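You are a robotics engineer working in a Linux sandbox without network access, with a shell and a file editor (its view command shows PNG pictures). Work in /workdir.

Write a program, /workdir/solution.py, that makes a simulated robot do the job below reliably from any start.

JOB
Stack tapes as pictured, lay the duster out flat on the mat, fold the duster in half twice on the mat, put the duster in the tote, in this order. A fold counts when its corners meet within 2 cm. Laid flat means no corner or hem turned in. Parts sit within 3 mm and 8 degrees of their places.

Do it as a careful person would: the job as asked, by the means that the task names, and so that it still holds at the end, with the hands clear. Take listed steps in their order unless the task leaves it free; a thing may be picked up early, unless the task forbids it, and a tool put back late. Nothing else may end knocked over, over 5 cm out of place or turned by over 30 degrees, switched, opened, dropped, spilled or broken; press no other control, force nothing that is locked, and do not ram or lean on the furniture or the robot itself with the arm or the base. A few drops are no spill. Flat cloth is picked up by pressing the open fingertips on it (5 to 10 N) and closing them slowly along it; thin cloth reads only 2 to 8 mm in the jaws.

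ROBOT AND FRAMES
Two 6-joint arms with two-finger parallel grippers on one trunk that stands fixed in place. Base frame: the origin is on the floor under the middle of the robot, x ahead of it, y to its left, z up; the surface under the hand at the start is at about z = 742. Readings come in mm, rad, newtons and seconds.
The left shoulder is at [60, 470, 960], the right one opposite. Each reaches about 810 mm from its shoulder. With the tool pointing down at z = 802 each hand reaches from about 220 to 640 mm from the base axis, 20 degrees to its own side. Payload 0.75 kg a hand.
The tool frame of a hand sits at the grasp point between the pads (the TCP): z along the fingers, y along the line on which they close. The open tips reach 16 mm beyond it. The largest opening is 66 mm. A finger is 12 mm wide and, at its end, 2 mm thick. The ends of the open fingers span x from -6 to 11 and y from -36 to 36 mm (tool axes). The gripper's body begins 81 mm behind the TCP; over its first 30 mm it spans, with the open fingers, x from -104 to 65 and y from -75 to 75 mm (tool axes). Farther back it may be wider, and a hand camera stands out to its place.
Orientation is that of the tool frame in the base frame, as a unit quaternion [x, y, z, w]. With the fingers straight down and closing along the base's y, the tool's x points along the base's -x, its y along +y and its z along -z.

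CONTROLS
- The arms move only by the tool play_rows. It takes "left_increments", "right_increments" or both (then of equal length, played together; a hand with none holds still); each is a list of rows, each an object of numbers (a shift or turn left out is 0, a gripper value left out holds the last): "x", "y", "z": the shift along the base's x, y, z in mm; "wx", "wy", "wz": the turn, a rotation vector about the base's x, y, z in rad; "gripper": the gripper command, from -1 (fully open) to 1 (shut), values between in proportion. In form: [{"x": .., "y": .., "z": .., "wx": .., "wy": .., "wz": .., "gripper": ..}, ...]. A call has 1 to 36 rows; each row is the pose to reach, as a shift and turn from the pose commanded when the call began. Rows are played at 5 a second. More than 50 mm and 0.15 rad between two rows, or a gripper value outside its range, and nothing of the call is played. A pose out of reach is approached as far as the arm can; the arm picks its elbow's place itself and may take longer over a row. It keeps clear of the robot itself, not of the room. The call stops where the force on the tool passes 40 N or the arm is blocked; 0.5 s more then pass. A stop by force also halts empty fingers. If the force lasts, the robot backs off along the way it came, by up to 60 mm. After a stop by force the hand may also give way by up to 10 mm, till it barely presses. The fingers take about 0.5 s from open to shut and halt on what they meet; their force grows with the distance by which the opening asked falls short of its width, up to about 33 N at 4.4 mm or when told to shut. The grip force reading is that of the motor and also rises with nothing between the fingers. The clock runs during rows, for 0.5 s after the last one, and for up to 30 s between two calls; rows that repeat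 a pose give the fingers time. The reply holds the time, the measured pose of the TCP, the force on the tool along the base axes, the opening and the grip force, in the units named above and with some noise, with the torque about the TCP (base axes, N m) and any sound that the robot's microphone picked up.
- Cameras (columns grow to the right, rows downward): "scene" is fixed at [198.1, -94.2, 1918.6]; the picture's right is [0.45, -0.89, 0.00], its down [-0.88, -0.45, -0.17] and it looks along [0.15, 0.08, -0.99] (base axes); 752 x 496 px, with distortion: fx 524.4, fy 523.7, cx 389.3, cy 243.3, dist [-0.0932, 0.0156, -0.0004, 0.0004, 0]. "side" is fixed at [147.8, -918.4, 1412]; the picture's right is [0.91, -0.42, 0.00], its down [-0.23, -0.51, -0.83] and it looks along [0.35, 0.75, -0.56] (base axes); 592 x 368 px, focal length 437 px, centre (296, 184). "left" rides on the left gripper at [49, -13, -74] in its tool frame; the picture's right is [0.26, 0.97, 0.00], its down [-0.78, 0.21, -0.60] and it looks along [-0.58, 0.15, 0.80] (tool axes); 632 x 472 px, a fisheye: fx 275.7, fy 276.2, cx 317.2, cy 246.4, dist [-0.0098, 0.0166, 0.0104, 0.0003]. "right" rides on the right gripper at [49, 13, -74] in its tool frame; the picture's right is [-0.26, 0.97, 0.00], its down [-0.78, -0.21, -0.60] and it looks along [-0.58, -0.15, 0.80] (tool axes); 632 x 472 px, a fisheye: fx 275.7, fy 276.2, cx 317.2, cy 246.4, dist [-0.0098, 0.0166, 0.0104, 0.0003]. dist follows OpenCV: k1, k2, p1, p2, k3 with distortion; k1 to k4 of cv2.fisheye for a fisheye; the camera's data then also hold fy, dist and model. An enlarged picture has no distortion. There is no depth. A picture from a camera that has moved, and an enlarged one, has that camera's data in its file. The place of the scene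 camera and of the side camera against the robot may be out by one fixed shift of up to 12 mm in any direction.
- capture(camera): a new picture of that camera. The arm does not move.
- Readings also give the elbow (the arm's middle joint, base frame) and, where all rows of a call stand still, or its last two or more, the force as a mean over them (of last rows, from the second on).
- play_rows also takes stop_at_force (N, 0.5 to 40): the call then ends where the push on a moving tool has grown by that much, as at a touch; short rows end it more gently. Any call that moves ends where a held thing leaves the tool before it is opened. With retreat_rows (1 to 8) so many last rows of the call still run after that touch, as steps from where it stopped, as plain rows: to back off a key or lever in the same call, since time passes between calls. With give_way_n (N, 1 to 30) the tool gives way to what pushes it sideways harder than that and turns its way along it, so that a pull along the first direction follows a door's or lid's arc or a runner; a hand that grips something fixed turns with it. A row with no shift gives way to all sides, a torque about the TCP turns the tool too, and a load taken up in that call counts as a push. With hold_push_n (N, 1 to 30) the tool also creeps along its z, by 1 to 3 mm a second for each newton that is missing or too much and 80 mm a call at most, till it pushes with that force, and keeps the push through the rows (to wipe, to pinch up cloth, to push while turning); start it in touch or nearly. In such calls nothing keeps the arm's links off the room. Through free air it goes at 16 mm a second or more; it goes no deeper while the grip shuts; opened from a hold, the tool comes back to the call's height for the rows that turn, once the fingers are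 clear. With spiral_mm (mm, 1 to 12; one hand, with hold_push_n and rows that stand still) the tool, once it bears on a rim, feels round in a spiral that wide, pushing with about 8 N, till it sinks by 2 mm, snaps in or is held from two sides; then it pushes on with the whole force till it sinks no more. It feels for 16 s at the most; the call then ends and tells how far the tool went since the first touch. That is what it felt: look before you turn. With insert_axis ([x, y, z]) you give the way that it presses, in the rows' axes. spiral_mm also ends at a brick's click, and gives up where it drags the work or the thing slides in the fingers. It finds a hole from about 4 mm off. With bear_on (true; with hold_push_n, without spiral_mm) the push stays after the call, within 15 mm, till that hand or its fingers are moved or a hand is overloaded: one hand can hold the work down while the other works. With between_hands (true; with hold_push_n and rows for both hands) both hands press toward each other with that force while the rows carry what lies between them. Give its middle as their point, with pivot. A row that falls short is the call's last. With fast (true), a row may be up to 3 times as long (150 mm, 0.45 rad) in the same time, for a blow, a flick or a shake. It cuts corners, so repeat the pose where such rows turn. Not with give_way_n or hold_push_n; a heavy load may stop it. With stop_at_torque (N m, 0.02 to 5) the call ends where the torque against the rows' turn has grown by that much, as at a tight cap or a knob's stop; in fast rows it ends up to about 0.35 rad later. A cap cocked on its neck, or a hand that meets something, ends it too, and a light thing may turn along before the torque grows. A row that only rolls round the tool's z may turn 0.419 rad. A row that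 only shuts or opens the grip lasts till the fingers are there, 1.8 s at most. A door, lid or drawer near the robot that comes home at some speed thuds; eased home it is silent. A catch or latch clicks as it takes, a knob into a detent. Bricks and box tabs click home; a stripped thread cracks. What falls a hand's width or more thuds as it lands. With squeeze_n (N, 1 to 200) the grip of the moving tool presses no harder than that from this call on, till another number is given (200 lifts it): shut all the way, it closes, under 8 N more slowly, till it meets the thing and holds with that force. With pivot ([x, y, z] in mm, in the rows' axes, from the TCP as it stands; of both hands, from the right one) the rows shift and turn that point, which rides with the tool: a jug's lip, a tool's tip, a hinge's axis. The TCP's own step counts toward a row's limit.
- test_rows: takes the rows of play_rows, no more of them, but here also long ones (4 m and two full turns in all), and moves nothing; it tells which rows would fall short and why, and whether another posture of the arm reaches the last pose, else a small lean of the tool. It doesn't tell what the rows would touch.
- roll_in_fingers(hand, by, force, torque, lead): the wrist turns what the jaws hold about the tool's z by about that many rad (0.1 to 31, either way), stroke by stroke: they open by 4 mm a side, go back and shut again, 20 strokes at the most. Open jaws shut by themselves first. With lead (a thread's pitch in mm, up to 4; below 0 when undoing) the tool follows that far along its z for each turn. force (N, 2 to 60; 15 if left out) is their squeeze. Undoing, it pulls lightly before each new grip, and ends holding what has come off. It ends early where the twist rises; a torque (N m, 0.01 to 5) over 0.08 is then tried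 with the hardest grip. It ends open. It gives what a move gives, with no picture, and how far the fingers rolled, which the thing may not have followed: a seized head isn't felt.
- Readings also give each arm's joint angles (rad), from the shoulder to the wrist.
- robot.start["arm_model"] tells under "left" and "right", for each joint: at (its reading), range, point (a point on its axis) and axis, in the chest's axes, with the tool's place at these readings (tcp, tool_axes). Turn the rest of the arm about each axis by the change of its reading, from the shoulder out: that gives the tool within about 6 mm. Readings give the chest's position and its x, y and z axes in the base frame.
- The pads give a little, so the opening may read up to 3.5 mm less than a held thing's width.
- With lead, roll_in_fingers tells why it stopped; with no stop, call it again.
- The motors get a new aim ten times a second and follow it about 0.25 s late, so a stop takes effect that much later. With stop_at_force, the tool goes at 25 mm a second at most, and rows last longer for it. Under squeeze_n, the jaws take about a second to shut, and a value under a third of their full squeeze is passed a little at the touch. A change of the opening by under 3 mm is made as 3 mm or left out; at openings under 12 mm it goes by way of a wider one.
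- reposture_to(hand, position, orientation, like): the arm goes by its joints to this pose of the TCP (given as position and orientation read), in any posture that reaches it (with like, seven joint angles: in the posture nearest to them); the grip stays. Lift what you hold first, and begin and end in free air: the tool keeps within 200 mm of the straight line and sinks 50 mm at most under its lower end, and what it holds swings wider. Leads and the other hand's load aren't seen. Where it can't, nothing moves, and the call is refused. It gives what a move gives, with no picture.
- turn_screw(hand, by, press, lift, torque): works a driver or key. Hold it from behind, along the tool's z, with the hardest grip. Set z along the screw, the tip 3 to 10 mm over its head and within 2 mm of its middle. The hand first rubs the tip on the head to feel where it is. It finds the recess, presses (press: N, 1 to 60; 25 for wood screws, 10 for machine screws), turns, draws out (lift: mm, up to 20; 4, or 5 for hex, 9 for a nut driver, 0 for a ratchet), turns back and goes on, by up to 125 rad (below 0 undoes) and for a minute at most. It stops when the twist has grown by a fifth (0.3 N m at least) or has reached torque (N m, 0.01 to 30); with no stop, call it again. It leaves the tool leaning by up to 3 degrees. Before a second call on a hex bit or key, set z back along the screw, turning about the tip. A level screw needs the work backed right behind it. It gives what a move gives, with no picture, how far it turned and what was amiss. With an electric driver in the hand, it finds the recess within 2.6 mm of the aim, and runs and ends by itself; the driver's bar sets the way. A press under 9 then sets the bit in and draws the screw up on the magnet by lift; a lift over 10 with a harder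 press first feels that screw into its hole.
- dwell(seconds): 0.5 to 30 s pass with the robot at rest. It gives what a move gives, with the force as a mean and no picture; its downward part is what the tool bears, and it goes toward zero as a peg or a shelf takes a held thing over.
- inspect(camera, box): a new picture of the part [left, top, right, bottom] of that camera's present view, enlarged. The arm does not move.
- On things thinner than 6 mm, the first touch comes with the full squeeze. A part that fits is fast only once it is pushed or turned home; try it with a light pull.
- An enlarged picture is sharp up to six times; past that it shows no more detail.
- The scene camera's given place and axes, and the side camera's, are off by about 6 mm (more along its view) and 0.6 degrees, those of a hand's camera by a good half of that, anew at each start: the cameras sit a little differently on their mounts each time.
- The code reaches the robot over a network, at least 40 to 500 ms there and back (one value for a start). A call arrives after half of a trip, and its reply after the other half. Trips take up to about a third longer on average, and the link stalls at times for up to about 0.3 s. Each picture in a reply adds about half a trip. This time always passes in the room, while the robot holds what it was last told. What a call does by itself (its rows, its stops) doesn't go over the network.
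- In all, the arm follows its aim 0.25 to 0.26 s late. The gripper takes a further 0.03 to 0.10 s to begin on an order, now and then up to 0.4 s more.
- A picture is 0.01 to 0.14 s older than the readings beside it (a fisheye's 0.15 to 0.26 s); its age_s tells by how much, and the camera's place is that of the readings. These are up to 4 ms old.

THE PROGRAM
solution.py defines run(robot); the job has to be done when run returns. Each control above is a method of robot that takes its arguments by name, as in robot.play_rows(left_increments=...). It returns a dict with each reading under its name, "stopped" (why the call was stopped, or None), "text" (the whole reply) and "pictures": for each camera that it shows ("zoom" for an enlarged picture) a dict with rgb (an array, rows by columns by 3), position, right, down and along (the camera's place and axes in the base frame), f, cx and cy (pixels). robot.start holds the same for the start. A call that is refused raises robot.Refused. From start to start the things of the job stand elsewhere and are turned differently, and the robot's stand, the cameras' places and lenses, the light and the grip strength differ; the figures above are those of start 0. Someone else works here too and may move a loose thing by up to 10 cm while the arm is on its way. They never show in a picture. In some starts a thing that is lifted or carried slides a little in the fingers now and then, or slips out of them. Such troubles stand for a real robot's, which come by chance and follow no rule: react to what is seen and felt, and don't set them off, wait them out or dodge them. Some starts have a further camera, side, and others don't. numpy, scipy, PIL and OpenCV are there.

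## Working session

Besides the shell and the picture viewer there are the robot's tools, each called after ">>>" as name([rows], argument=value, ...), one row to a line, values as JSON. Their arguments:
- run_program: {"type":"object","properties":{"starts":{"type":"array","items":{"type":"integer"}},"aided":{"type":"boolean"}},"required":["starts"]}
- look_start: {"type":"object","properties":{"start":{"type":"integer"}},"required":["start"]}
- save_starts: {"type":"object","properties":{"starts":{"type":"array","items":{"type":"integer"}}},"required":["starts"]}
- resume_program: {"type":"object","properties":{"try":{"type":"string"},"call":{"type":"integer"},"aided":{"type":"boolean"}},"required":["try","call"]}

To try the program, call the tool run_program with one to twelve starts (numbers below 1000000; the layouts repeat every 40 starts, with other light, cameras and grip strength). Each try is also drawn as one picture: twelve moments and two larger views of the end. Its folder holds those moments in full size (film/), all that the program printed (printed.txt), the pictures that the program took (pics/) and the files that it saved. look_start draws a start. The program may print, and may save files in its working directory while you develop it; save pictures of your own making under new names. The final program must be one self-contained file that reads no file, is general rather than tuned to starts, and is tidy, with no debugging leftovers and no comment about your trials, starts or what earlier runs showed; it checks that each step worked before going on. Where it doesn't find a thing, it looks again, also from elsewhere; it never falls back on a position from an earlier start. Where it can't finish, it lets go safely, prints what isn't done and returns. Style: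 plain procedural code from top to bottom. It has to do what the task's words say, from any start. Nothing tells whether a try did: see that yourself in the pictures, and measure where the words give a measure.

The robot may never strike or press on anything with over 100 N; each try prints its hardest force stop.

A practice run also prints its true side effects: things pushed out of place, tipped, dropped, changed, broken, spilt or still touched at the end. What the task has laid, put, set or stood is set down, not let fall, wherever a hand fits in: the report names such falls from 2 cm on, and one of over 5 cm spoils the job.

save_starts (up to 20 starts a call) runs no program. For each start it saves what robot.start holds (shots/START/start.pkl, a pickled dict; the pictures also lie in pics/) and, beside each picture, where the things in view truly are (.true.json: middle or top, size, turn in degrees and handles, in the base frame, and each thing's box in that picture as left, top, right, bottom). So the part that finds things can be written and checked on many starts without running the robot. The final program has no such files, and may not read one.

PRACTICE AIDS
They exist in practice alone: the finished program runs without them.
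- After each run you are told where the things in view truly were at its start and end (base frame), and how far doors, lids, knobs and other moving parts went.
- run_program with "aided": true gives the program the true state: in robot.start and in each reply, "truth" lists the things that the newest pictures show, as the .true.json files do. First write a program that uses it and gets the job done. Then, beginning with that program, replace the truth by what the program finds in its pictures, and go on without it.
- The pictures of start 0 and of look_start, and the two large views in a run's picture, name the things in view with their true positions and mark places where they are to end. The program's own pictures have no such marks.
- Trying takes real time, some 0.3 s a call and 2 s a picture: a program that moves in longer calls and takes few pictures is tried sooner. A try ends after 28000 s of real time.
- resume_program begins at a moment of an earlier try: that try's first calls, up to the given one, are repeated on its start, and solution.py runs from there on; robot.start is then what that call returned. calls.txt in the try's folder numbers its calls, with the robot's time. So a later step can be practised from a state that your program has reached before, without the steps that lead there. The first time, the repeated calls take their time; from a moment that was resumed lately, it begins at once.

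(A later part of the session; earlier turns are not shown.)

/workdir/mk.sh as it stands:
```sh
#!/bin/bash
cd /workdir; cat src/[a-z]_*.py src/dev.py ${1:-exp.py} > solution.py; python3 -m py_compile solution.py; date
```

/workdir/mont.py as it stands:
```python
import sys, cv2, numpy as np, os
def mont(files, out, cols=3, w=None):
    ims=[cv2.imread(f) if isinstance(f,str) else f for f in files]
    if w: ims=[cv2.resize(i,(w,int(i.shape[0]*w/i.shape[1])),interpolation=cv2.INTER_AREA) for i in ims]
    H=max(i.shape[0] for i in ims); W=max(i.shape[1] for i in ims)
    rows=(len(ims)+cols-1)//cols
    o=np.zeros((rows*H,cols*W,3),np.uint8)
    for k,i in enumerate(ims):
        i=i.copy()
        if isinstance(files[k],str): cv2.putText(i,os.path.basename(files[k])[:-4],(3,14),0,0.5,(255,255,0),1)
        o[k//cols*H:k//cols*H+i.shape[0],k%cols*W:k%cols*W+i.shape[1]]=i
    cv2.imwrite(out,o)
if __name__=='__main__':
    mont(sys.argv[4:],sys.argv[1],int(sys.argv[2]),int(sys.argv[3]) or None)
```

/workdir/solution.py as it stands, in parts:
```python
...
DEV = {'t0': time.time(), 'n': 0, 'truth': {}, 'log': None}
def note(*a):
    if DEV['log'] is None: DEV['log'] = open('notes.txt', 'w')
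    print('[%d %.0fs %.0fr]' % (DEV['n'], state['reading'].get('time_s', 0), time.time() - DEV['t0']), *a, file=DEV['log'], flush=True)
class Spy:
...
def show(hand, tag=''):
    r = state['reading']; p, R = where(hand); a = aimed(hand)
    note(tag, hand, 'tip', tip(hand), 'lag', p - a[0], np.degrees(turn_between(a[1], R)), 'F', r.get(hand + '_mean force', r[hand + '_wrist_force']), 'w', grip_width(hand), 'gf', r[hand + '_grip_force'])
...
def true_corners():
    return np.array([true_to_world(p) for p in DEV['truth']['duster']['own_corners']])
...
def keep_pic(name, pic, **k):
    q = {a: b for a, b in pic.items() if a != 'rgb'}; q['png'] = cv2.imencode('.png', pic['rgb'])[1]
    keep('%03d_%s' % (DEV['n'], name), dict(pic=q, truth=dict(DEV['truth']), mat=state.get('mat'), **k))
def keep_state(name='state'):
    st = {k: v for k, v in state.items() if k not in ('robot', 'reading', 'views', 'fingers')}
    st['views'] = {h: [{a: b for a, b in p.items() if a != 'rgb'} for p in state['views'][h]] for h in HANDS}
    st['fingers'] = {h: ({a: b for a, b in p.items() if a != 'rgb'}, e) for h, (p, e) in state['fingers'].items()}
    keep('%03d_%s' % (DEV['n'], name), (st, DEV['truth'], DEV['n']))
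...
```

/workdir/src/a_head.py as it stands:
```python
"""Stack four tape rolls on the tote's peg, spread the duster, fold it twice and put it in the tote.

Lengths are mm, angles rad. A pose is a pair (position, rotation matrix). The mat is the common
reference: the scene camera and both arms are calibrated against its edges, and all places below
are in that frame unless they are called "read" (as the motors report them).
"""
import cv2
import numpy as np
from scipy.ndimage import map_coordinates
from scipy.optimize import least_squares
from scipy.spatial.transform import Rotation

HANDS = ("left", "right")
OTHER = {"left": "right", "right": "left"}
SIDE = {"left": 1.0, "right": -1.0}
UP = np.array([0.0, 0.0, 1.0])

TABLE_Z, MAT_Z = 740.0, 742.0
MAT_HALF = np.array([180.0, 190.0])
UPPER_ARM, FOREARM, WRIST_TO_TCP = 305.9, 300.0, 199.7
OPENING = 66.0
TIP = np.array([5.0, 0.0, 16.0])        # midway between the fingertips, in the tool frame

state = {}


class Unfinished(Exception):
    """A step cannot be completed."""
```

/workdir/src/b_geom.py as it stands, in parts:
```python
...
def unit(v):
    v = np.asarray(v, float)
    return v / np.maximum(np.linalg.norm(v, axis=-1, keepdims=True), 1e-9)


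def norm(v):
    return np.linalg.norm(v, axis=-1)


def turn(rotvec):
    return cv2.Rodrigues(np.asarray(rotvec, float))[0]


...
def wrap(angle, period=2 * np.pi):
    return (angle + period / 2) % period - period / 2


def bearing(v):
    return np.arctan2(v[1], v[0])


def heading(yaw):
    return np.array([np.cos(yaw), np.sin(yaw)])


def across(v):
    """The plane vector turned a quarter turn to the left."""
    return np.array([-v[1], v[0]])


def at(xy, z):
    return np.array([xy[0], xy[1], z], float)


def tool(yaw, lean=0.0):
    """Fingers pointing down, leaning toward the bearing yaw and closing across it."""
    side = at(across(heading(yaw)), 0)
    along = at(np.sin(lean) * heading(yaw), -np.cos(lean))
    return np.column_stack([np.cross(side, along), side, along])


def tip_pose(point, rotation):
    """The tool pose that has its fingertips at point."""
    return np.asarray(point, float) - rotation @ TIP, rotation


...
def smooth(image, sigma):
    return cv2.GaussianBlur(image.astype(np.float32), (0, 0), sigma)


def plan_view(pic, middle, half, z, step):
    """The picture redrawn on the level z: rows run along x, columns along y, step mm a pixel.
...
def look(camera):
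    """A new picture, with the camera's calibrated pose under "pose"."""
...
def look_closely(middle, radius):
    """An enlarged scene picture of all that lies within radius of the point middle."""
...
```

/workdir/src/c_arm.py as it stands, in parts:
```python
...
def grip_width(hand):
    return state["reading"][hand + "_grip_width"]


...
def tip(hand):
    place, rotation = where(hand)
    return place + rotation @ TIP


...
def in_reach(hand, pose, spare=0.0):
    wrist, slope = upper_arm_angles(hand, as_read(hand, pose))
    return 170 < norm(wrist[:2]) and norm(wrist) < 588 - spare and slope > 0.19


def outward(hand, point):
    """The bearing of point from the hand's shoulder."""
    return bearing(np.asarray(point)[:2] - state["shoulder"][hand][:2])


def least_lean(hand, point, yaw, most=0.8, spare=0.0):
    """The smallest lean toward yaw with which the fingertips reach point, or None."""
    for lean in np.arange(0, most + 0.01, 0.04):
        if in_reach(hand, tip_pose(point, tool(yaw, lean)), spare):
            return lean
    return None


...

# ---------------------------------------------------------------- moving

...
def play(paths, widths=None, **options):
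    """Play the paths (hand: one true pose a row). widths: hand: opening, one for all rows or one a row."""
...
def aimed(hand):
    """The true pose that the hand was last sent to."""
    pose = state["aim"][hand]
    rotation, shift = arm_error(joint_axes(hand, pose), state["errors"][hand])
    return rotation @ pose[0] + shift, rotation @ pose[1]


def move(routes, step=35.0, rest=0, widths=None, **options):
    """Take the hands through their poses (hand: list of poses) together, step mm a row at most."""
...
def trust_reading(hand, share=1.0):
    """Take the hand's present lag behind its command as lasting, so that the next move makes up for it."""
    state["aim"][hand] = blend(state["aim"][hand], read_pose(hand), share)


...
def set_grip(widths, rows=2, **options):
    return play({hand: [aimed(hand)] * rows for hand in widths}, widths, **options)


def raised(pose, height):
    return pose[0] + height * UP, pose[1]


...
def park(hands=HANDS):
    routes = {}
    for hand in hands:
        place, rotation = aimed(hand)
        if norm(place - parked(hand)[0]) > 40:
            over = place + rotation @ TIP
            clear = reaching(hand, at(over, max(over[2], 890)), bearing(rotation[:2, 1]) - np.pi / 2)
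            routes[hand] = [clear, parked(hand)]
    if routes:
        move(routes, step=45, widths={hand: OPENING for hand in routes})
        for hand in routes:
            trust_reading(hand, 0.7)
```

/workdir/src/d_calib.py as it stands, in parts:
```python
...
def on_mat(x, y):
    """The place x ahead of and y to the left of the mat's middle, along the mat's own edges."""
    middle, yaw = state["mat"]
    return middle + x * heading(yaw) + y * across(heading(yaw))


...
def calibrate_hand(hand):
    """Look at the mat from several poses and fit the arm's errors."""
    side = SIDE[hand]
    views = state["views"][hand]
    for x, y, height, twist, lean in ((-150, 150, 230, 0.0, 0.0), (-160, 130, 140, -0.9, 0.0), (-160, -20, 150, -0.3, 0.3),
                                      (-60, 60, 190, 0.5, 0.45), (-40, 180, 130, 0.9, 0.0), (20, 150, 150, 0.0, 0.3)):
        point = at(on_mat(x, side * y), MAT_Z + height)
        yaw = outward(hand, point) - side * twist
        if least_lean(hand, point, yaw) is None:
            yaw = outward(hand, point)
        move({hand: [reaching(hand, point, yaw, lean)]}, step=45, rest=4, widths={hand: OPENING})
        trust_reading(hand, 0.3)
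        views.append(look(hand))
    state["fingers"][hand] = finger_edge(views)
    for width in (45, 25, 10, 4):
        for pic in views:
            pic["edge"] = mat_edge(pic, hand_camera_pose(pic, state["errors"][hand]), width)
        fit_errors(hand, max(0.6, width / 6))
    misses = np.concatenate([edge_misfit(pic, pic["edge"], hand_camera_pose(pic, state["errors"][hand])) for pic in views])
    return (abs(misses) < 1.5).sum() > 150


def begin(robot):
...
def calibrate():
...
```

```bash
cd /workdir; python3 mont.py tmp/m.png 4 480 $(for s in 0 3; do ls runs/004_start$s/pics/*.png | tail -11 | sed -n '1,4p;6p;8p;9p;11p'; done)
```

```text
(no output)
```

View /workdir/tmp/m.png

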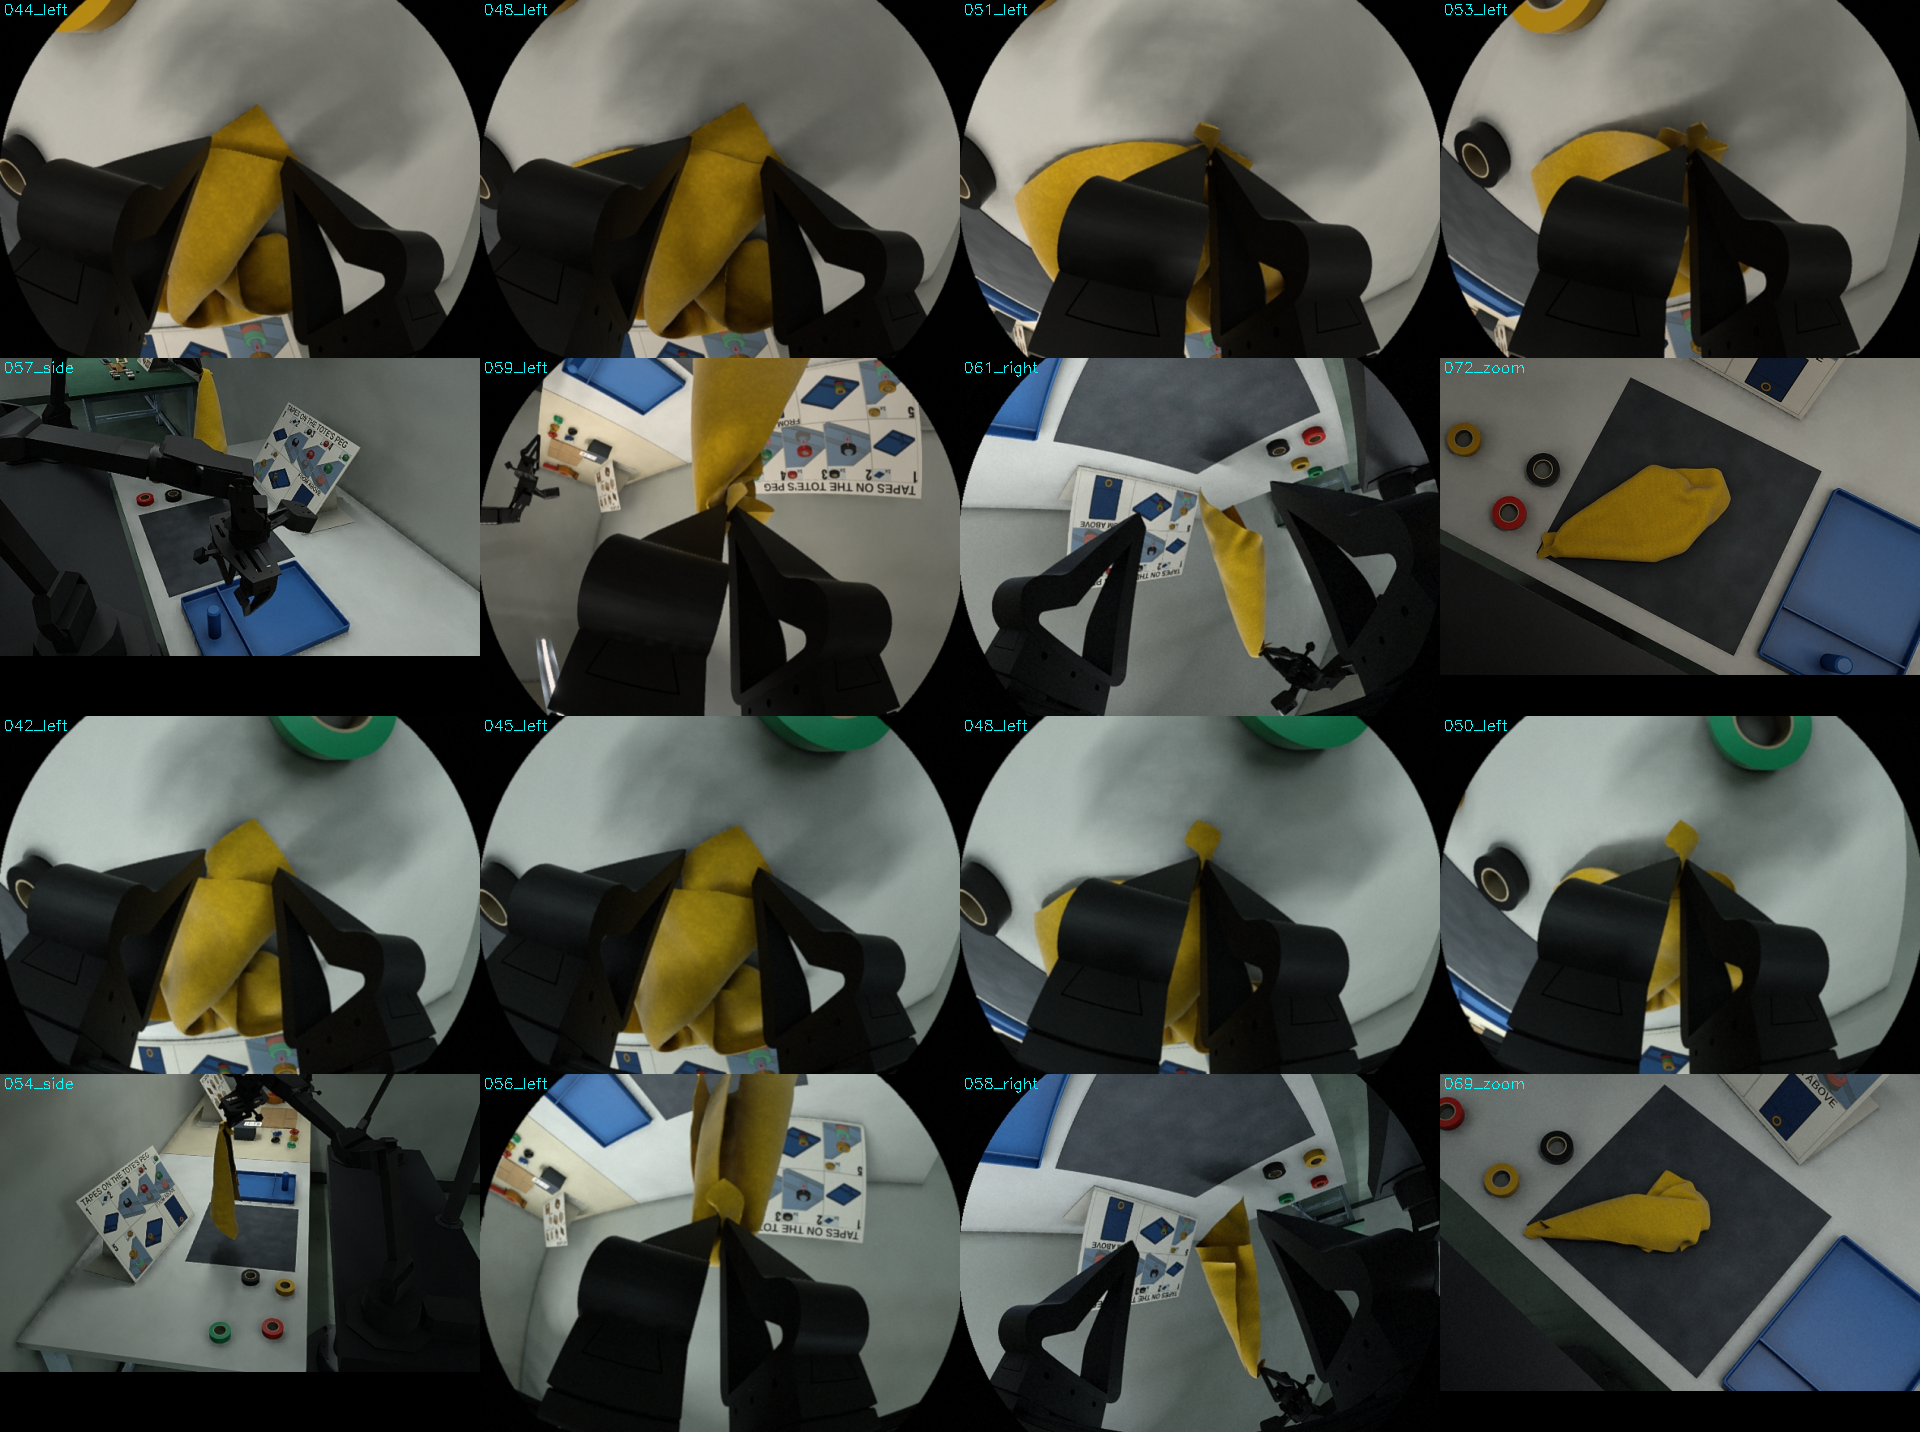

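```bash
cd /workdir; python3 - <<'EOF'
s=open('src/c_arm.py').read()
a=s.index('def least_lean'); b=s.index('# ---------------------------------------------------------------- moving')
s=s[:a]+'''def least_lean(hand, point, yaw, toward=None, most=0.8, spare=0.0):
    """The smallest lean with which the fingertips reach point, or None."""
    for lean in np.arange(0, most + 0.01, 0.04):
        if in_reach(hand, tip_pose(point, tool(yaw, lean, toward)), spare):
            return lean
    return None


def reaching(hand, point, yaw=None, lean=0.0):
    """The pose with the fingertips at point that leans outward by lean, or by as much more as it takes."""
    toward = outward(hand, point)
    yaw = toward if yaw is None else yaw
    needed = least_lean(hand, point, yaw, toward, 1.3, 4)
    return tip_pose(point, tool(yaw, max(lean, 1.3 if needed is None else needed), toward))


'''+s[b:]
s=s.replace("bearing(rotation[:2, 1]) - np.pi / 2)","yaw_of(rotation))")
open('src/c_arm.py','w').write(s)
s=open('src/b_geom.py').read()
a=s.index('def tool('); b=s.index('def tip_pose')
s=s[:a]+'''def tool(yaw, lean=0.0, toward=None):
    """Fingers pointing down and closing across the bearing yaw, then leaned toward a bearing (yaw if none)."""
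    upright = np.column_stack([at(-heading(yaw), 0), at(across(heading(yaw)), 0), -UP])
    return turn(at(-lean * across(heading(yaw if toward is None else toward)), 0)) @ upright


def yaw_of(rotation):
    """The yaw of a tool rotation once its lean is taken out."""
    axis = np.cross(rotation[:, 2], -UP)
    upright = turn(unit(axis) * np.arctan2(norm(axis), -rotation[2, 2])) @ rotation
    return bearing(-upright[:2, 0])


'''+s[b:]
open('src/b_geom.py','w').write(s)
s=open('src/d_calib.py').read()
s=s.replace('''        if least_lean(hand, point, yaw) is None:
            yaw = outward(hand, point)
''','')
open('src/d_calib.py','w').write(s)
EOF
cat > src/f_cloth.py <<'EOF'
# ---------------------------------------------------------------- seeing the duster

def yellowness(colours):
    red, green, blue = np.moveaxis(colours, -1, 0)
    return (np.minimum(red, 1.15 * green) - blue) / (np.maximum(red, green) + 20)


def cloth_outline(pic, middle, half, z=MAT_Z + 2):
    """The outline of the largest yellow patch, anticlockwise with a point every mm, or None."""
    colours, origin = plan_view(pic, middle, half, z, 1.0)
    mask = (smooth(yellowness(colours), 0.8) > 0.3).astype(np.uint8)
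    mask = cv2.morphologyEx(mask, cv2.MORPH_OPEN, np.ones((3, 3), np.uint8))
    contours = cv2.findContours(mask, cv2.RETR_EXTERNAL, cv2.CHAIN_APPROX_NONE)[0]
    if not contours or max(map(cv2.contourArea, contours)) < 6000:
        return None
    points = max(contours, key=cv2.contourArea)[:, 0, ::-1] + origin
    if cv2.contourArea(points.astype(np.float32), True) < 0:
        points = points[::-1]
    points = gaussian_filter1d(points, 1.2, axis=0, mode="wrap")
    closed = np.vstack([points, points[:1]])
    run = np.r_[0, np.cumsum(norm(np.diff(closed, axis=0)))]
    return np.column_stack([np.interp(np.arange(0, run[-1], 1.0), run, closed[:, i]) for i in (0, 1)])


def see_duster():
    """Clear the view and return the duster's outline."""
    park()
    rough = cloth_outline(look("scene"), on_mat(0, 100), (260, 560))
    middle = (rough.min(0) + rough.max(0)) / 2
    radius = norm(rough - middle).max() + 25
    pic = look_closely(at(middle, MAT_Z), radius)
    outline = cloth_outline(pic, middle, radius)
    keep_pic('cloth', pic, outline=outline, corners=true_corners(), tag=DEV.get('tag'))  # DEV
    note('cloth', area(outline).round(), DEV['truth']['duster']['lies_open'], true_corners().round().tolist())  # DEV
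    return outline


def area(outline):
    return np.float64(cv2.contourArea(outline.astype(np.float32)))


# ---------------------------------------------------------------- handling the duster

def pinch_rotation(hand, xy, yaw):
    """A rotation near yaw (or its reverse) with which both fingertips reach the table at xy, or None."""
    ahead = outward(hand, xy)
    twist = wrap(yaw - ahead, np.pi)
    options = []
    for share in np.linspace(1, 0, 7):
        lean = least_lean(hand, at(xy, MAT_Z), ahead + share * twist, spare=6)
        if lean is not None:
            options.append((lean + 0.35 * (1 - share) * abs(twist), ahead + share * twist, lean))
    return tool(*min(options)[1:]) if options else None


def pinch(spots, width=30.0, push=6.0, clearance=70.0):
    """Pinch up the cloth at spots (hand: (xy, rotation)); the hands stay down."""
    move({hand: [reaching(hand, at(xy, MAT_Z + clearance + 60), yaw_of(rotation)), tip_pose(at(xy, MAT_Z + clearance), rotation)]
          for hand, (xy, rotation) in spots.items()}, widths={hand: width for hand in spots})
    for height in (34, 14, 3):
        for hand in spots:
            trust_reading(hand)
        move({hand: [tip_pose(at(xy - 2 * heading(outward(hand, xy)), MAT_Z + height), rotation)]
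              for hand, (xy, rotation) in spots.items()}, step=12)
    for hand in spots: show(hand, 'near %s' % spots[hand][0])  # DEV
    play({hand: [aimed(hand)] * 6 for hand in spots}, hold_push_n=push)
    for hand in spots: show(hand, 'pressed')  # DEV
    steps = np.r_[np.arange(width - 5, 12, -5), 0]
    play({hand: [aimed(hand)] * len(steps) for hand in spots}, {hand: steps for hand in spots}, hold_push_n=push)
    for hand in spots: show(hand, 'shut')  # DEV
    return {hand: tip(hand)[:2] for hand in spots}


def carry(routes, yaws, step=25.0, rest=0, leans=None):
    """Take the fingertips through points (hand: list), turning the hands evenly to yaws on the way."""
    poses = {}
    for hand, points in routes.items():
        start = yaw_of(aimed(hand)[1])
        shares = np.arange(1, len(points) + 1) / len(points)
        poses[hand] = [reaching(hand, point, start + share * wrap(yaws[hand] - start), (leans or {}).get(hand, 0) * share)
                       for point, share in zip(points, shares)]
    return move(poses, step, rest)


def line(start, end, count):
    return list(np.linspace(start, end, count + 1)[1:])


def let_go(hands, width=36.0):
    set_grip({hand: width for hand in hands}, 2)
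    move({hand: [raised(aimed(hand), 70)] for hand in hands}, step=20)


def hang_and_trail(hand, xy, inward, start, end):
    """Lift the duster by one spot until it hangs free and trail it down from start to end."""
    rotation = pinch_rotation(hand, xy, bearing(inward))
    pinch({hand: (xy, rotation)})
    yaw = outward(hand, end) + wrap(yaw_of(rotation) + bearing(start - end) - bearing(inward) - outward(hand, end))
    yaw = outward(hand, end) + np.clip(yaw - outward(hand, end), -1.8, 1.8)
    carry({hand: line(tip(hand), at(xy, MAT_Z + 400), 4) + line(at(xy, MAT_Z + 400), at(start, MAT_Z + 400), 4)}, {hand: yaw}, 35, 6)
    show(hand, 'hangs'); look('scene'); note(true_corners().round().tolist())  # DEV
    carry({hand: line(at(start, MAT_Z + 400), at(end, MAT_Z + 12), 8)}, {hand: yaw}, 25)
    show(hand, 'down')  # DEV
    let_go([hand])


def pull(hand):
    """The force across the arm's plane, where the joints' friction hardly shows."""
    force = np.array(state["reading"].get(hand + "_mean force", state["reading"][hand + "_wrist_force"]))
    return -SIDE[hand] * force[:2] @ across(heading(outward(hand, tip(hand))))


def spread(spots):
    """Lift the duster by two spots (hand: (xy, inward)), draw it taut and trail it down over the mat."""
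    rotations = {hand: pinch_rotation(hand, xy, bearing(inward)) for hand, (xy, inward) in spots.items()}
    held = pinch({hand: (spots[hand][0], rotations[hand]) for hand in HANDS})
    span = norm(held["left"] - held["right"])
    swing = wrap(state["mat"][1] + np.pi / 2 - bearing(held["left"] - held["right"]))
    yaws = {hand: yaw_of(rotations[hand]) + swing for hand in HANDS}
    side = np.clip(-state["mat"][0][1], -35, 35)
    middle, high = (held["left"] + held["right"]) / 2, at(on_mat(0, side), MAT_Z + 310)
    ends = lambda point, angle, span: {hand: point + at(SIDE[hand] * span / 2 * across(heading(state["mat"][1] - angle)), 0) for hand in HANDS}
    way = [ends(at(middle + s ** 2 * (high[:2] - middle), MAT_Z + 310 * min(1, 1.3 * s)), swing * (1 - s ** 2), span - 6) for s in np.linspace(0.15, 1, 7)]
    carry({hand: [w[hand] for w in way] for hand in HANDS}, yaws, 30, 3)
    for _ in range(20):
        note('span', round(span), round(norm(tip('left') - tip('right')), 1), 'pull', round(pull('left'), 1), round(pull('right'), 1), grip_width('left'), grip_width('right'))  # DEV
        if pull("left") + pull("right") > 4 or span > 390:
            break
        span += 12
        carry({hand: [point] for hand, point in ends(high, 0, span - 6).items()}, yaws, 30, 3)
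    span = norm(tip("left") - tip("right")) - 2
    look('left'); look('right'); look('scene'); note(true_corners().round().tolist())  # DEV
    far = max(u for u in range(0, 200, 10) if all(least_lean(hand, point, yaws[hand], outward(hand, point), 1.2, 6) is not None
                                                 for hand, point in ends(at(on_mat(u, side), MAT_Z + 290), 0, span).items()))
    start, end = at(on_mat(far, side), MAT_Z + 285), at(on_mat(-155, side), MAT_Z + 12)
    note('far', far)  # DEV
    carry({hand: [ends(p, 0, span)[hand] for p in line(high, start, 3)] for hand in HANDS}, yaws, 25, 6)
    carry({hand: [ends(p, 0, span)[hand] for p in line(start, end, 8)] for hand in HANDS}, yaws, 25, 1)
    for hand in HANDS: show(hand, 'down')  # DEV
    let_go(HANDS)


EOF
sed -i 's/from scipy.ndimage import map_coordinates/from scipy.ndimage import gaussian_filter1d, map_coordinates/' src/a_head.py
cat > exp.py <<'EOF'
def inward_at(o,i,r=25):
    n=len(o); return unit(unit(o[(i+r)%n]-o[i])+unit(o[(i-r)%n]-o[i])+0.3*across(unit(o[(i+r)%n]-o[(i-r)%n])))
def spot(o,i,inset=20):
    d=inward_at(o,i); return o[i]+inset*d,d
def lane():
    x=on_mat(-70,0)[0]
    y=min(y for y in range(-300,200,10) if least_lean('left',at((x,y),MAT_Z+400),0,outward('left',(x,y)),1.2,6) is not None and y>on_mat(0,-170)[1])
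    return np.array([x,y]),np.array([x+40,y+450.])
def run(robot):
    robot=Spy(robot); begin(robot); calibrate(); keep_state()
    o=see_duster(); c=o.mean(0)
    ok=[i for i in range(0,len(o),3) if least_lean('left',at(o[i],MAT_Z),outward('left',o[i]),most=.4) is not None]
    i=max(ok,key=lambda i:norm(o[i]-c))
    s,e=lane(); note('lane',s,e)
    hang_and_trail('left',*spot(o,i),s,e); keep_state()
    o=see_duster(); i=norm(o-e).argmax()
    if pinch_rotation('left',spot(o,i)[0],0) is None: note('tip out of reach'); return
    hang_and_trail('left',*spot(o,i),s,e); keep_state()
    o=see_duster(); i=norm(o-(e+2*(e-s))).argmin()
    axis=unit(o[norm(o-o[i]).argmax()]-o[i]); d=norm(o-o[i])
    ok=[j for j in range(len(o)) if 215<d[j]<285 and pinch_rotation('right',o[j],0) is not None] 
    j=max(ok,key=lambda j:abs((o[j]-o[i])@across(axis)))
    spread({'left':spot(o,i),'right':spot(o,j)}); keep_state()
    o=see_duster(); keep_state()
EOF
cat > viewc.py <<'EOF'
import sys,glob,pickle,cv2,numpy as np
import solution as s
from mont import mont
def load(f):
    d=pickle.load(open(f,'rb')); d['pic']['rgb']=cv2.imdecode(d['pic']['png'],1); return d
def draw(f,half=(230,300),step=1.3,mid=None):
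    d=load(f); o=d.get('outline'); m=(o.min(0)+o.max(0))/2 if mid is None else mid
    im,org=s.plan_view(d['pic'],m,half,744,step); im=np.maximum(im,0); im=np.ascontiguousarray(np.clip(im*230/np.percentile(im,99),0,255).astype(np.uint8)[::-1,::-1,::-1])
    P=lambda p:(int(im.shape[1]-1-(p[1]-org[1])/step),int(im.shape[0]-1-(p[0]-org[0])/step))
    for k,c in enumerate(d.get('corners',[])): cv2.circle(im,P(c),3,(0,0,255),-1)
    for c in d.get('marks',[]): cv2.circle(im,P(c),6,(255,0,0),1)
    cv2.putText(im,f.split('/')[-2][4:]+' '+f.split('/')[-1][:3]+' '+str(d['truth'].get('duster',{}).get('lies_open',''))+' '+str(d.get('tag') or ''),(3,14),0,.45,(255,255,0),1)
    return im,P,d
if __name__=='__main__':
    cols=int(sys.argv[1]); h=int(sys.argv[2]); step=float(sys.argv[3])
    mont([draw(f,(h,h),step)[0] for f in sys.argv[4:]],'tmp/m.png',cols)
EOF
./mk.sh
```

```text
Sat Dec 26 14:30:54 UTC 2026
```

>>> run_program(starts=[0,1,3,17,7,10], aided=true)

```text
start 0: the program ran to its end; ended at 166 s after 88 calls; force stops 0; side effects: none; picture: runs/005_start0/film.png
truly, at the start (base frame, mm): black tape roll middle [372.0, 129.0, 749.0], turned 34.0 degrees; red tape roll middle [277.0, 145.0, 749.0], turned 92.0 degrees; green tape roll middle [330.0, 399.0, 749.0], turned 91.0 degrees; yellow tape roll middle [356.0, 279.0, 749.0], turned -162.0 degrees; duster middle [538.0, 201.0, 758.0], its own corners [[592.0, 240.0, 741.0], [631.0, 174.0, 754.0], [463.0, 193.0, 741.0], [465.0, 296.0, 741.0]], 26% lying open; mat top [418.0, -118.0, 742.0], turned -90.0 degrees; tote top [463.0, -453.0, 744.0], turned -90.0 degrees
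truly, at the end (base frame, mm): black tape roll middle [372.0, 129.0, 749.0], turned 34.0 degrees; red tape roll middle [277.0, 148.0, 749.0], turned 92.0 degrees; green tape roll middle [330.0, 399.0, 749.0], turned 91.0 degrees; yellow tape roll middle [334.0, 296.0, 749.0], turned -164.0 degrees; duster middle [448.0, 70.0, 751.0], its own corners [[249.0, 98.0, 775.0], [511.0, 13.0, 749.0], [455.0, -16.0, 746.0], [533.0, 20.0, 751.0]], 27% lying open; mat top [418.0, -118.0, 742.0], turned -90.0 degrees; tote top [463.0, -453.0, 744.0], turned -90.0 degrees; tote middle [418.0, -453.0, 782.0], turned -90.0 degrees; wire hank middle [295.0, -931.0, 753.0], turned 90.0 degrees

start 1: the program ran to its end; ended at 161 s after 80 calls; force stops 0; side effects: none; picture: runs/005_start1/film.png
truly, at the start (base frame, mm): black tape roll middle [525.0, 412.0, 749.0], turned 58.0 degrees; red tape roll middle [343.0, 210.0, 749.0], turned 155.0 degrees; green tape roll middle [319.0, 369.0, 749.0], turned -18.0 degrees; yellow tape roll middle [419.0, 346.0, 749.0], turned -157.0 degrees; duster middle [616.0, 268.0, 756.0], its own corners [[679.0, 279.0, 741.0], [691.0, 197.0, 753.0], [553.0, 296.0, 741.0], [586.0, 368.0, 741.0]], 26% lying open; mat top [468.0, -68.0, 742.0], turned -90.0 degrees; tote top [513.0, -403.0, 744.0], turned -90.0 degrees; tote middle [468.0, -403.0, 782.0], turned -90.0 degrees
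truly, at the end (base frame, mm): black tape roll middle [525.0, 412.0, 749.0], turned 58.0 degrees; red tape roll middle [343.0, 210.0, 749.0], turned 155.0 degrees; green tape roll middle [319.0, 369.0, 749.0], turned -18.0 degrees; yellow tape roll middle [419.0, 346.0, 749.0], turned -157.0 degrees; duster middle [359.0, -98.0, 746.0], its own corners [[256.0, 99.0, 759.0], [244.0, -173.0, 741.0], [538.0, -239.0, 754.0], [312.0, -187.0, 745.0]], 47% lying open; mat top [468.0, -68.0, 742.0], turned -90.0 degrees; tote top [513.0, -403.0, 744.0], turned -90.0 degrees; tote middle [468.0, -403.0, 782.0], turned -90.0 degrees; wire hank middle [345.0, -881.0, 753.0], turned 90.0 degrees; wire hank middle [433.0, -924.0, 753.0], turned 90.0 degrees

start 3: the program ran to its end; ended at 166 s after 81 calls; force stops 0; side effects: none; picture: runs/005_start3/film.png
truly, at the start (base frame, mm): black tape roll middle [424.0, 278.0, 749.0], turned 124.0 degrees; red tape roll middle [339.0, 471.0, 749.0], turned -166.0 degrees; green tape roll middle [475.0, 504.0, 749.0], turned 110.0 degrees; yellow tape roll middle [316.0, 306.0, 749.0], turned 169.0 degrees; duster middle [578.0, 340.0, 758.0], its own corners [[629.0, 381.0, 741.0], [667.0, 300.0, 755.0], [513.0, 340.0, 741.0], [504.0, 439.0, 741.0]], 25% lying open; mat top [468.0, 32.0, 742.0], turned -90.0 degrees; tote top [513.0, -303.0, 744.0], turned -90.0 degrees; tote middle [468.0, -303.0, 782.0], turned -90.0 degrees
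truly, at the end (base frame, mm): black tape roll middle [418.0, 269.0, 749.0], turned 135.0 degrees; red tape roll middle [339.0, 471.0, 749.0], turned -166.0 degrees; green tape roll middle [475.0, 504.0, 749.0], turned 110.0 degrees; yellow tape roll middle [316.0, 306.0, 749.0], turned 169.0 degrees; duster middle [395.0, -64.0, 748.0], its own corners [[281.0, 116.0, 751.0], [558.0, -2.0, 743.0], [503.0, -137.0, 748.0], [443.0, -138.0, 744.0]], 53% lying open; mat top [468.0, 32.0, 742.0], turned -90.0 degrees; tote top [513.0, -303.0, 744.0], turned -90.0 degrees; wire hank middle [345.0, -781.0, 753.0], turned 90.0 degrees; wire hank middle [331.0, -868.0, 753.0], turned 90.0 degrees; tote middle [468.0, -303.0, 782.0], turned -90.0 degrees; wire hank middle [438.0, -923.0, 753.0], turned 90.0 degrees

start 17: the program ran to its end; ended at 170 s after 82 calls; force stops 0; side effects: none; picture: runs/005_start17/film.png
truly, at the start (base frame, mm): black tape roll middle [471.0, 353.0, 749.0], turned 94.0 degrees; red tape roll middle [318.0, 240.0, 751.0], turned -121.0 degrees; green tape roll middle [433.0, 460.0, 749.0], turned 2.0 degrees; yellow tape roll middle [361.0, 374.0, 749.0], turned 111.0 degrees; duster middle [675.0, 379.0, 758.0], its own corners [[727.0, 413.0, 741.0], [758.0, 337.0, 754.0], [592.0, 381.0, 741.0], [600.0, 481.0, 741.0]], 25% lying open; mat top [518.0, 82.0, 742.0], turned -90.0 degrees; tote top [563.0, -253.0, 744.0], turned -90.0 degrees; tote middle [518.0, -253.0, 782.0], turned -90.0 degrees
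truly, at the end (base frame, mm): black tape roll middle [479.0, 360.0, 749.0], turned 95.0 degrees; red tape roll middle [318.0, 240.0, 751.0], turned -121.0 degrees; green tape roll middle [433.0, 460.0, 749.0], turned 2.0 degrees; yellow tape roll middle [361.0, 374.0, 749.0], turned 111.0 degrees; duster middle [470.0, 6.0, 745.0], its own corners [[354.0, 182.0, 746.0], [641.0, 134.0, 744.0], [593.0, -129.0, 780.0], [324.0, -75.0, 749.0]], 82% lying open; mat top [518.0, 82.0, 742.0], turned -90.0 degrees; tote top [563.0, -253.0, 744.0], turned -90.0 degrees; wire hank middle [395.0, -731.0, 753.0], turned 90.0 degrees; wire hank middle [382.0, -818.0, 753.0], turned 90.0 degrees; wire hank middle [483.0, -774.0, 753.0], turned 90.0 degrees; wire hank middle [488.0, -873.0, 753.0], turned 90.0 degrees; wire hank middle [386.0, -910.0, 753.0], turned 90.0 degrees; tote middle [518.0, -253.0, 782.0], turned -90.0 degrees

start 7: the program ran to its end; ended at 173 s after 87 calls; force stops 0; side effects: none; picture: runs/005_start7/film.png
truly, at the start (base frame, mm): black tape roll middle [424.0, 220.0, 749.0], turned -175.0 degrees; red tape roll middle [304.0, 242.0, 749.0], turned -93.0 degrees; green tape roll middle [349.0, 482.0, 749.0], turned -36.0 degrees; yellow tape roll middle [389.0, 306.0, 749.0], turned 105.0 degrees; duster middle [586.0, 324.0, 757.0], its own corners [[641.0, 347.0, 741.0], [661.0, 268.0, 751.0], [502.0, 335.0, 741.0], [563.0, 446.0, 741.0]], 27% lying open; mat top [468.0, -18.0, 742.0], turned -90.0 degrees; tote top [513.0, -353.0, 744.0], turned -90.0 degrees; tote middle [468.0, -353.0, 782.0], turned -90.0 degrees
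truly, at the end (base frame, mm): black tape roll middle [424.0, 220.0, 749.0], turned -175.0 degrees; red tape roll middle [304.0, 242.0, 749.0], turned -93.0 degrees; green tape roll middle [349.0, 482.0, 749.0], turned -36.0 degrees; yellow tape roll middle [387.0, 308.0, 749.0], turned 105.0 degrees; duster middle [494.0, 160.0, 755.0], its own corners [[292.0, 209.0, 741.0], [552.0, 144.0, 791.0], [546.0, 120.0, 743.0], [559.0, 127.0, 795.0]], 24% lying open; mat top [468.0, -18.0, 742.0], turned -90.0 degrees; tote top [513.0, -353.0, 744.0], turned -90.0 degrees; wire hank middle [345.0, -831.0, 753.0], turned 90.0 degrees; tote middle [468.0, -353.0, 782.0], turned -90.0 degrees; wire hank middle [331.0, -918.0, 753.0], turned 90.0 degrees

start 10: the program crashed; ended at 127 s after 61 calls; force stops 0; side effects: none; picture: runs/005_start10/film.png
truly, at the start (base frame, mm): black tape roll middle [398.0, 278.0, 749.0], turned 87.0 degrees; red tape roll middle [309.0, 293.0, 749.0], turned -79.0 degrees; green tape roll middle [431.0, 434.0, 749.0], turned -51.0 degrees; yellow tape roll middle [304.0, 426.0, 749.0], turned 30.0 degrees; duster middle [642.0, 344.0, 761.0], its own corners [[677.0, 403.0, 741.0], [728.0, 325.0, 747.0], [552.0, 318.0, 741.0], [603.0, 365.0, 741.0]], 20% lying open; mat top [468.0, -18.0, 742.0], turned -90.0 degrees; tote top [513.0, -353.0, 744.0], turned -90.0 degrees; tote middle [468.0, -353.0, 782.0], turned -90.0 degrees
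truly, at the end (base frame, mm): black tape roll middle [389.0, 279.0, 749.0], turned 93.0 degrees; red tape roll middle [309.0, 293.0, 749.0], turned -79.0 degrees; green tape roll middle [431.0, 434.0, 749.0], turned -51.0 degrees; yellow tape roll middle [304.0, 426.0, 749.0], turned 30.0 degrees; duster middle [377.0, -90.0, 761.0], its own corners [[353.0, -74.0, 743.0], [250.0, -129.0, 741.0], [321.0, -4.0, 743.0], [457.0, -67.0, 752.0]], 24% lying open; mat top [468.0, -18.0, 742.0], turned -90.0 degrees; tote top [513.0, -353.0, 744.0], turned -90.0 degrees; wire hank middle [345.0, -831.0, 753.0], turned 90.0 degrees; tote middle [468.0, -353.0, 782.0], turned -90.0 degrees; wire hank middle [433.0, -874.0, 753.0], turned 90.0 degrees; wire hank middle [331.0, -918.0, 753.0], turned 90.0 degrees
Traceback (most recent call last):
  File "solution.py", line 790, in run
    j=max(ok,key=lambda j:abs((o[j]-o[i])@across(axis)))
ValueError: max() iterable argument is empty
```

```bash
cd /workdir; for s in 1 3; do echo "== $s"; cat runs/005_start$s/notes.txt | cut -c1-190; done; python3 viewc.py 4 220 1.2 runs/005_start*/*_cloth.pkl
```

```text
== 1
[31 49s 54r] cloth 25539.0 0.26 [[663.0, 286.0, 741.0], [676.0, 204.0, 753.0], [537.0, 302.0, 741.0], [569.0, 374.0, 741.0]]
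[31 49s 55r] lane [ 385.2 -150. ] [425.2 300. ]
[35 56s 62r] near [496.4 285.8] left tip [495.3 286.5 745.9] lag [ 0.6 -0.   0.9] [-0.4 -0.4  0. ] F [1.1, -0.2, 2.5] w 30.0 gf 0.0
[36 58s 65r] pressed left tip [496.9 285.6 743.8] lag [0. 0. 0.] [0. 0. 0.] F [-2.69, 0.99, 9.18] w 30.0 gf 0.0
[37 65s 81r] shut left tip [497.5 285.3 744.1] lag [0. 0. 0.] [0. 0. 0.] F [-2.18, 0.67, 8.77] w 6.6 gf 4.0
[38 72s 102r] hangs left tip [ 384.  -150.5 1128.4] lag [ -1.   -0.7 -13.2] [ 1.5  0.7 -0.4] F [-5.69, 9.67, -3.45] w 2.0 gf 27.8
[39 72s 104r] [[387.0, -186.0, 785.0], [311.0, -177.0, 847.0], [418.0, -133.0, 1055.0], [360.0, -195.0, 935.0]]
[40 78s 119r] down left tip [425.6 301.6 753. ] lag [ 0.5  1.6 -1. ] [-0.   0.6 -0.1] F [0.8, -0.2, 2.0] w 2.0 gf 28.5
[45 85s 129r] cloth 42355.0 0.41 [[400.0, -70.0, 743.0], [335.0, 15.0, 743.0], [471.0, 296.0, 741.0], [378.0, 92.0, 743.0]]
[49 93s 136r] near [400.1 -49.2] left tip [398.3 -46.7 747. ] lag [-0.6  0.8  2. ] [ 0.3  0.2 -0.2] F [-7.4, 9.7, 4.3] w 30.0 gf 0.1
[50 95s 140r] pressed left tip [399.4 -48.3 746.9] lag [0. 0. 0.] [0. 0. 0.] F [-8.0, 11.28, 7.42] w 30.0 gf 0.0
[51 97s 146r] shut left tip [400.9 -52.8 747.1] lag [0. 0. 0.] [0. 0. 0.] F [-3.58, 5.58, 8.13] w 2.3 gf 28.1
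[53 106s 166r] hangs left tip [ 387.7 -151.4 1128.7] lag [  2.6  -1.5 -12.8] [ 1.7  0.8 -0.2] F [-0.6, 1.72, 1.05] w 2.0 gf 28.2
[54 106s 167r] [[393.0, -141.0, 1115.0], [434.0, -150.0, 871.0], [319.0, -130.0, 743.0], [377.0, -188.0, 864.0]]
[55 112s 182r] down left tip [424.8 298.  752.5] lag [-0.2 -2.1 -1.5] [ 0.5  0.6 -0.3] F [1.2, -0.8, 2.2] w 2.0 gf 27.9
[60 118s 190r] cloth 41864.0 0.43 [[422.0, 315.0, 746.0], [455.0, 20.0, 770.0], [338.0, -112.0, 743.0], [398.0, 21.0, 762.0]]
[64 130s 205r] near [424.4 295.7] left tip [422.3 297.1 745. ] lag [-0.4  0.5 -0. ] [0.1 0.  0. ] F [-0.3, -1.4, 2.6] w 30.0 gf 0.0
[64 130s 205r] near [455.9  33.7] right tip [454.6  32.  749.4] lag [-0.1 -0.   4.4] [-0.2 -0.4  0.2] F [-9.0, -12.2, 9.8] w 29.6 gf 0.2
[65 132s 209r] pressed left tip [422.4 297.2 741.9] lag [0. 0. 0.] [0. 0. 0.] F [-1.99, 1.3, 10.14] w 30.4 gf 1.7
[65 132s 209r] pressed right tip [455.2  32.6 749.2] lag [0. 0. 0.] [0. 0. 0.] F [-8.67, -12.88, 8.64] w 29.6 gf 0.0
[66 134s 217r] shut left tip [421.7 296.9 741.8] lag [0. 0. 0.] [0. 0. 0.] F [-3.19, 1.48, 8.13] w 1.6 gf 28.3
[66 134s 217r] shut right tip [456.7  35.2 749.5] lag [0. 0. 0.] [0. 0. 0.] F [-5.31, -8.01, 8.68] w 2.3 gf 27.7
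[67 139s 232r] span 264 256.1 pull 0.3 -0.2 1.6 2.3
[68 140s 236r] span 276 264.8 pull -0.2 -0.1 1.6 2.3
[69 142s 241r] span 288 270.2 pull 0.8 1.9 1.6 2.3
[70 143s 248r] span 300 272.7 pull 2.5 3.0 1.6 2.3
[73 143s 253r] [[449.0, 122.0, 1043.0], [466.0, -161.0, 1052.0], [446.0, -214.0, 795.0], [429.0, -180.0, 1020.0]]
[73 143s 253r] far 190
[75 153s 294r] down left tip [296.8 106.4 743.9] lag [ -1.7   0.2 -10.2] [ 0.5  0.3 -0.1] F [4.5, -7.3, -0.8] w 1.6 gf 28.0
[75 153s 294r] down right tip [ 305.5 -165.   750.1] lag [ 4.3 -0.3 -3.9] [-0.   0.2 -0.4] F [7.8, 7.6, 0.9] w 2.3 gf 28.2
[80 161s 314r] cloth 46224.0 0.47 [[242.0, 102.0, 759.0], [232.0, -170.0, 741.0], [527.0, -233.0, 754.0], [300.0, -183.0, 745.0]]
== 3
[31 50s 56r] cloth 24274.0 0.25 [[634.0, 382.0, 741.0], [673.0, 301.0, 755.0], [519.0, 341.0, 741.0], [509.0, 440.0, 741.0]]
[31 50s 57r] lane [ 404.1 -130. ] [444.1 320. ]
[35 57s 66r] near [495.5 322.7] left tip [491.2 321.8 744.9] lag [-2.3 -1.4 -0.2] [-0.5  0.3 -0.1] F [-3.6, 0.4, 4.5] w 30.0 gf 0.1
[36 59s 71r] pressed left tip [491.9 321.7 744.2] lag [0. 0. 0.] [0. 0. 0.] F [-5.52, 1.59, 9.04] w 29.8 gf 0.0
[37 66s 90r] shut left tip [493.7 322.3 744.7] lag [0. 0. 0.] [0. 0. 0.] F [-5.42, 1.97, 8.34] w 5.5 gf 5.1
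[38 73s 110r] hangs left tip [ 405.2 -129.2 1127.4] lag [  1.5   0.6 -14.2] [ 1.4  1.6 -0.1] F [-6.27, 10.56, -4.34] w 2.3 gf 32.8
[39 73s 112r] [[389.0, -185.0, 796.0], [373.0, -112.0, 840.0], [443.0, -150.0, 1085.0], [414.0, -154.0, 954.0]]
[40 79s 131r] down left tip [447.5 308.4 763.4] lag [  3.3 -11.3   9.4] [-0.7 -0.2 -0.8] F [0.2, -2.7, 21.4] w 2.5 gf 33.0
[45 85s 144r] cloth 35354.0 0.37 [[407.0, -43.0, 743.0], [370.0, 74.0, 743.0], [477.0, 302.0, 741.0], [404.0, 139.0, 753.0]]
[49 94s 150r] near [407.3 -21.5] left tip [406.  -18.  746.3] lag [-0.2  1.8  1.3] [ 0.1 -0.2 -0.1] F [-2.8, 3.7, 6.2] w 30.0 gf 0.2
[50 96s 153r] pressed left tip [406.1 -18.2 746.2] lag [0. 0. 0.] [0. 0. 0.] F [-8.04, 11.61, 8.68] w 30.0 gf 0.5
[51 98s 157r] shut left tip [408.7 -20.3 746.4] lag [0. 0. 0.] [0. 0. 0.] F [-2.89, 4.57, 8.35] w 2.1 gf 33.1
[53 107s 173r] hangs left tip [ 403.8 -131.4 1127.4] lag [ -0.2  -1.5 -14. ] [ 1.9  0.6 -0.2] F [-5.87, 10.25, -3.94] w 2.1 gf 33.1
[54 107s 174r] [[412.0, -121.0, 1109.0], [438.0, -94.0, 882.0], [353.0, -132.0, 743.0], [377.0, -197.0, 868.0]]
[55 113s 186r] down left tip [442.1 316.6 754.4] lag [-1.9 -3.5  0.5] [0.3 0.1 0. ] F [1.6, -1.3, 4.1] w 1.9 gf 32.6
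[60 119s 196r] cloth 43197.0 0.44 [[446.0, 338.0, 757.0], [426.0, 91.0, 743.0], [401.0, -85.0, 757.0], [417.0, 32.0, 743.0]]
[64 132s 214r] near [448.4 322.2] left tip [446.4 322.5 744.4] lag [-0.1 -0.4 -0.5] [-0.1 -0.  -0.3] F [0.5, -0.2, 2.4] w 29.8 gf 0.1
[64 132s 214r] near [358.2  93.3] right tip [356.6  92.4 747.4] lag [-0.7  0.8  2.4] [ 0.3 -0.2  0.1] F [-2.9, -5.5, 5.0] w 29.8 gf 0.1
[65 134s 220r] pressed left tip [446.2 322.4 742.2] lag [0. 0. 0.] [0. 0. 0.] F [-3.55, 1.49, 11.32] w 29.3 gf 0.0
[65 134s 220r] pressed right tip [357.5  93.4 747.1] lag [0. 0. 0.] [0. 0. 0.] F [-5.73, -11.24, 8.97] w 30.0 gf 0.0
[66 137s 232r] shut left tip [447.2 322.6 742.2] lag [0. 0. 0.] [0. 0. 0.] F [-0.57, 0.28, 10.26] w 0.8 gf 32.7
[66 137s 232r] shut right tip [360.6  94.3 747.2] lag [0. 0. 0.] [0. 0. 0.] F [-2.42, -5.01, 8.42] w 1.7 gf 28.3
[67 142s 251r] span 244 238.0 pull -0.1 -0.3 0.8 1.7
[68 144s 255r] span 256 244.8 pull 0.5 0.4 0.8 1.7
[69 145s 259r] span 268 256.0 pull 0.6 0.7 0.8 1.7
[70 147s 263r] span 280 262.0 pull 1.3 1.4 0.8 1.7
[71 148s 266r] span 292 269.3 pull 2.2 1.8 0.8 1.7
[74 148s 271r] [[464.0, 145.0, 1049.0], [465.0, -8.0, 823.0], [448.0, -150.0, 860.0], [463.0, -116.0, 893.0]]
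[74 148s 271r] far 190
[76 158s 296r] down left tip [315.2 135.3 744.7] lag [-3.5  1.7 -9.3] [ 0.9  0.7 -0.4] F [5.1, -7.5, -3.3] w 0.8 gf 33.1
[76 158s 296r] down right tip [ 324.  -135.9  749.2] lag [ 4.8 -1.9 -4.8] [-0.2  0.3 -0.4] F [8.1, 7.3, 2.4] w 1.7 gf 27.5
[81 165s 307r] cloth 51766.0 0.53 [[287.0, 116.0, 751.0], [564.0, -1.0, 743.0], [509.0, -136.0, 748.0], [449.0, -137.0, 744.0]]
```

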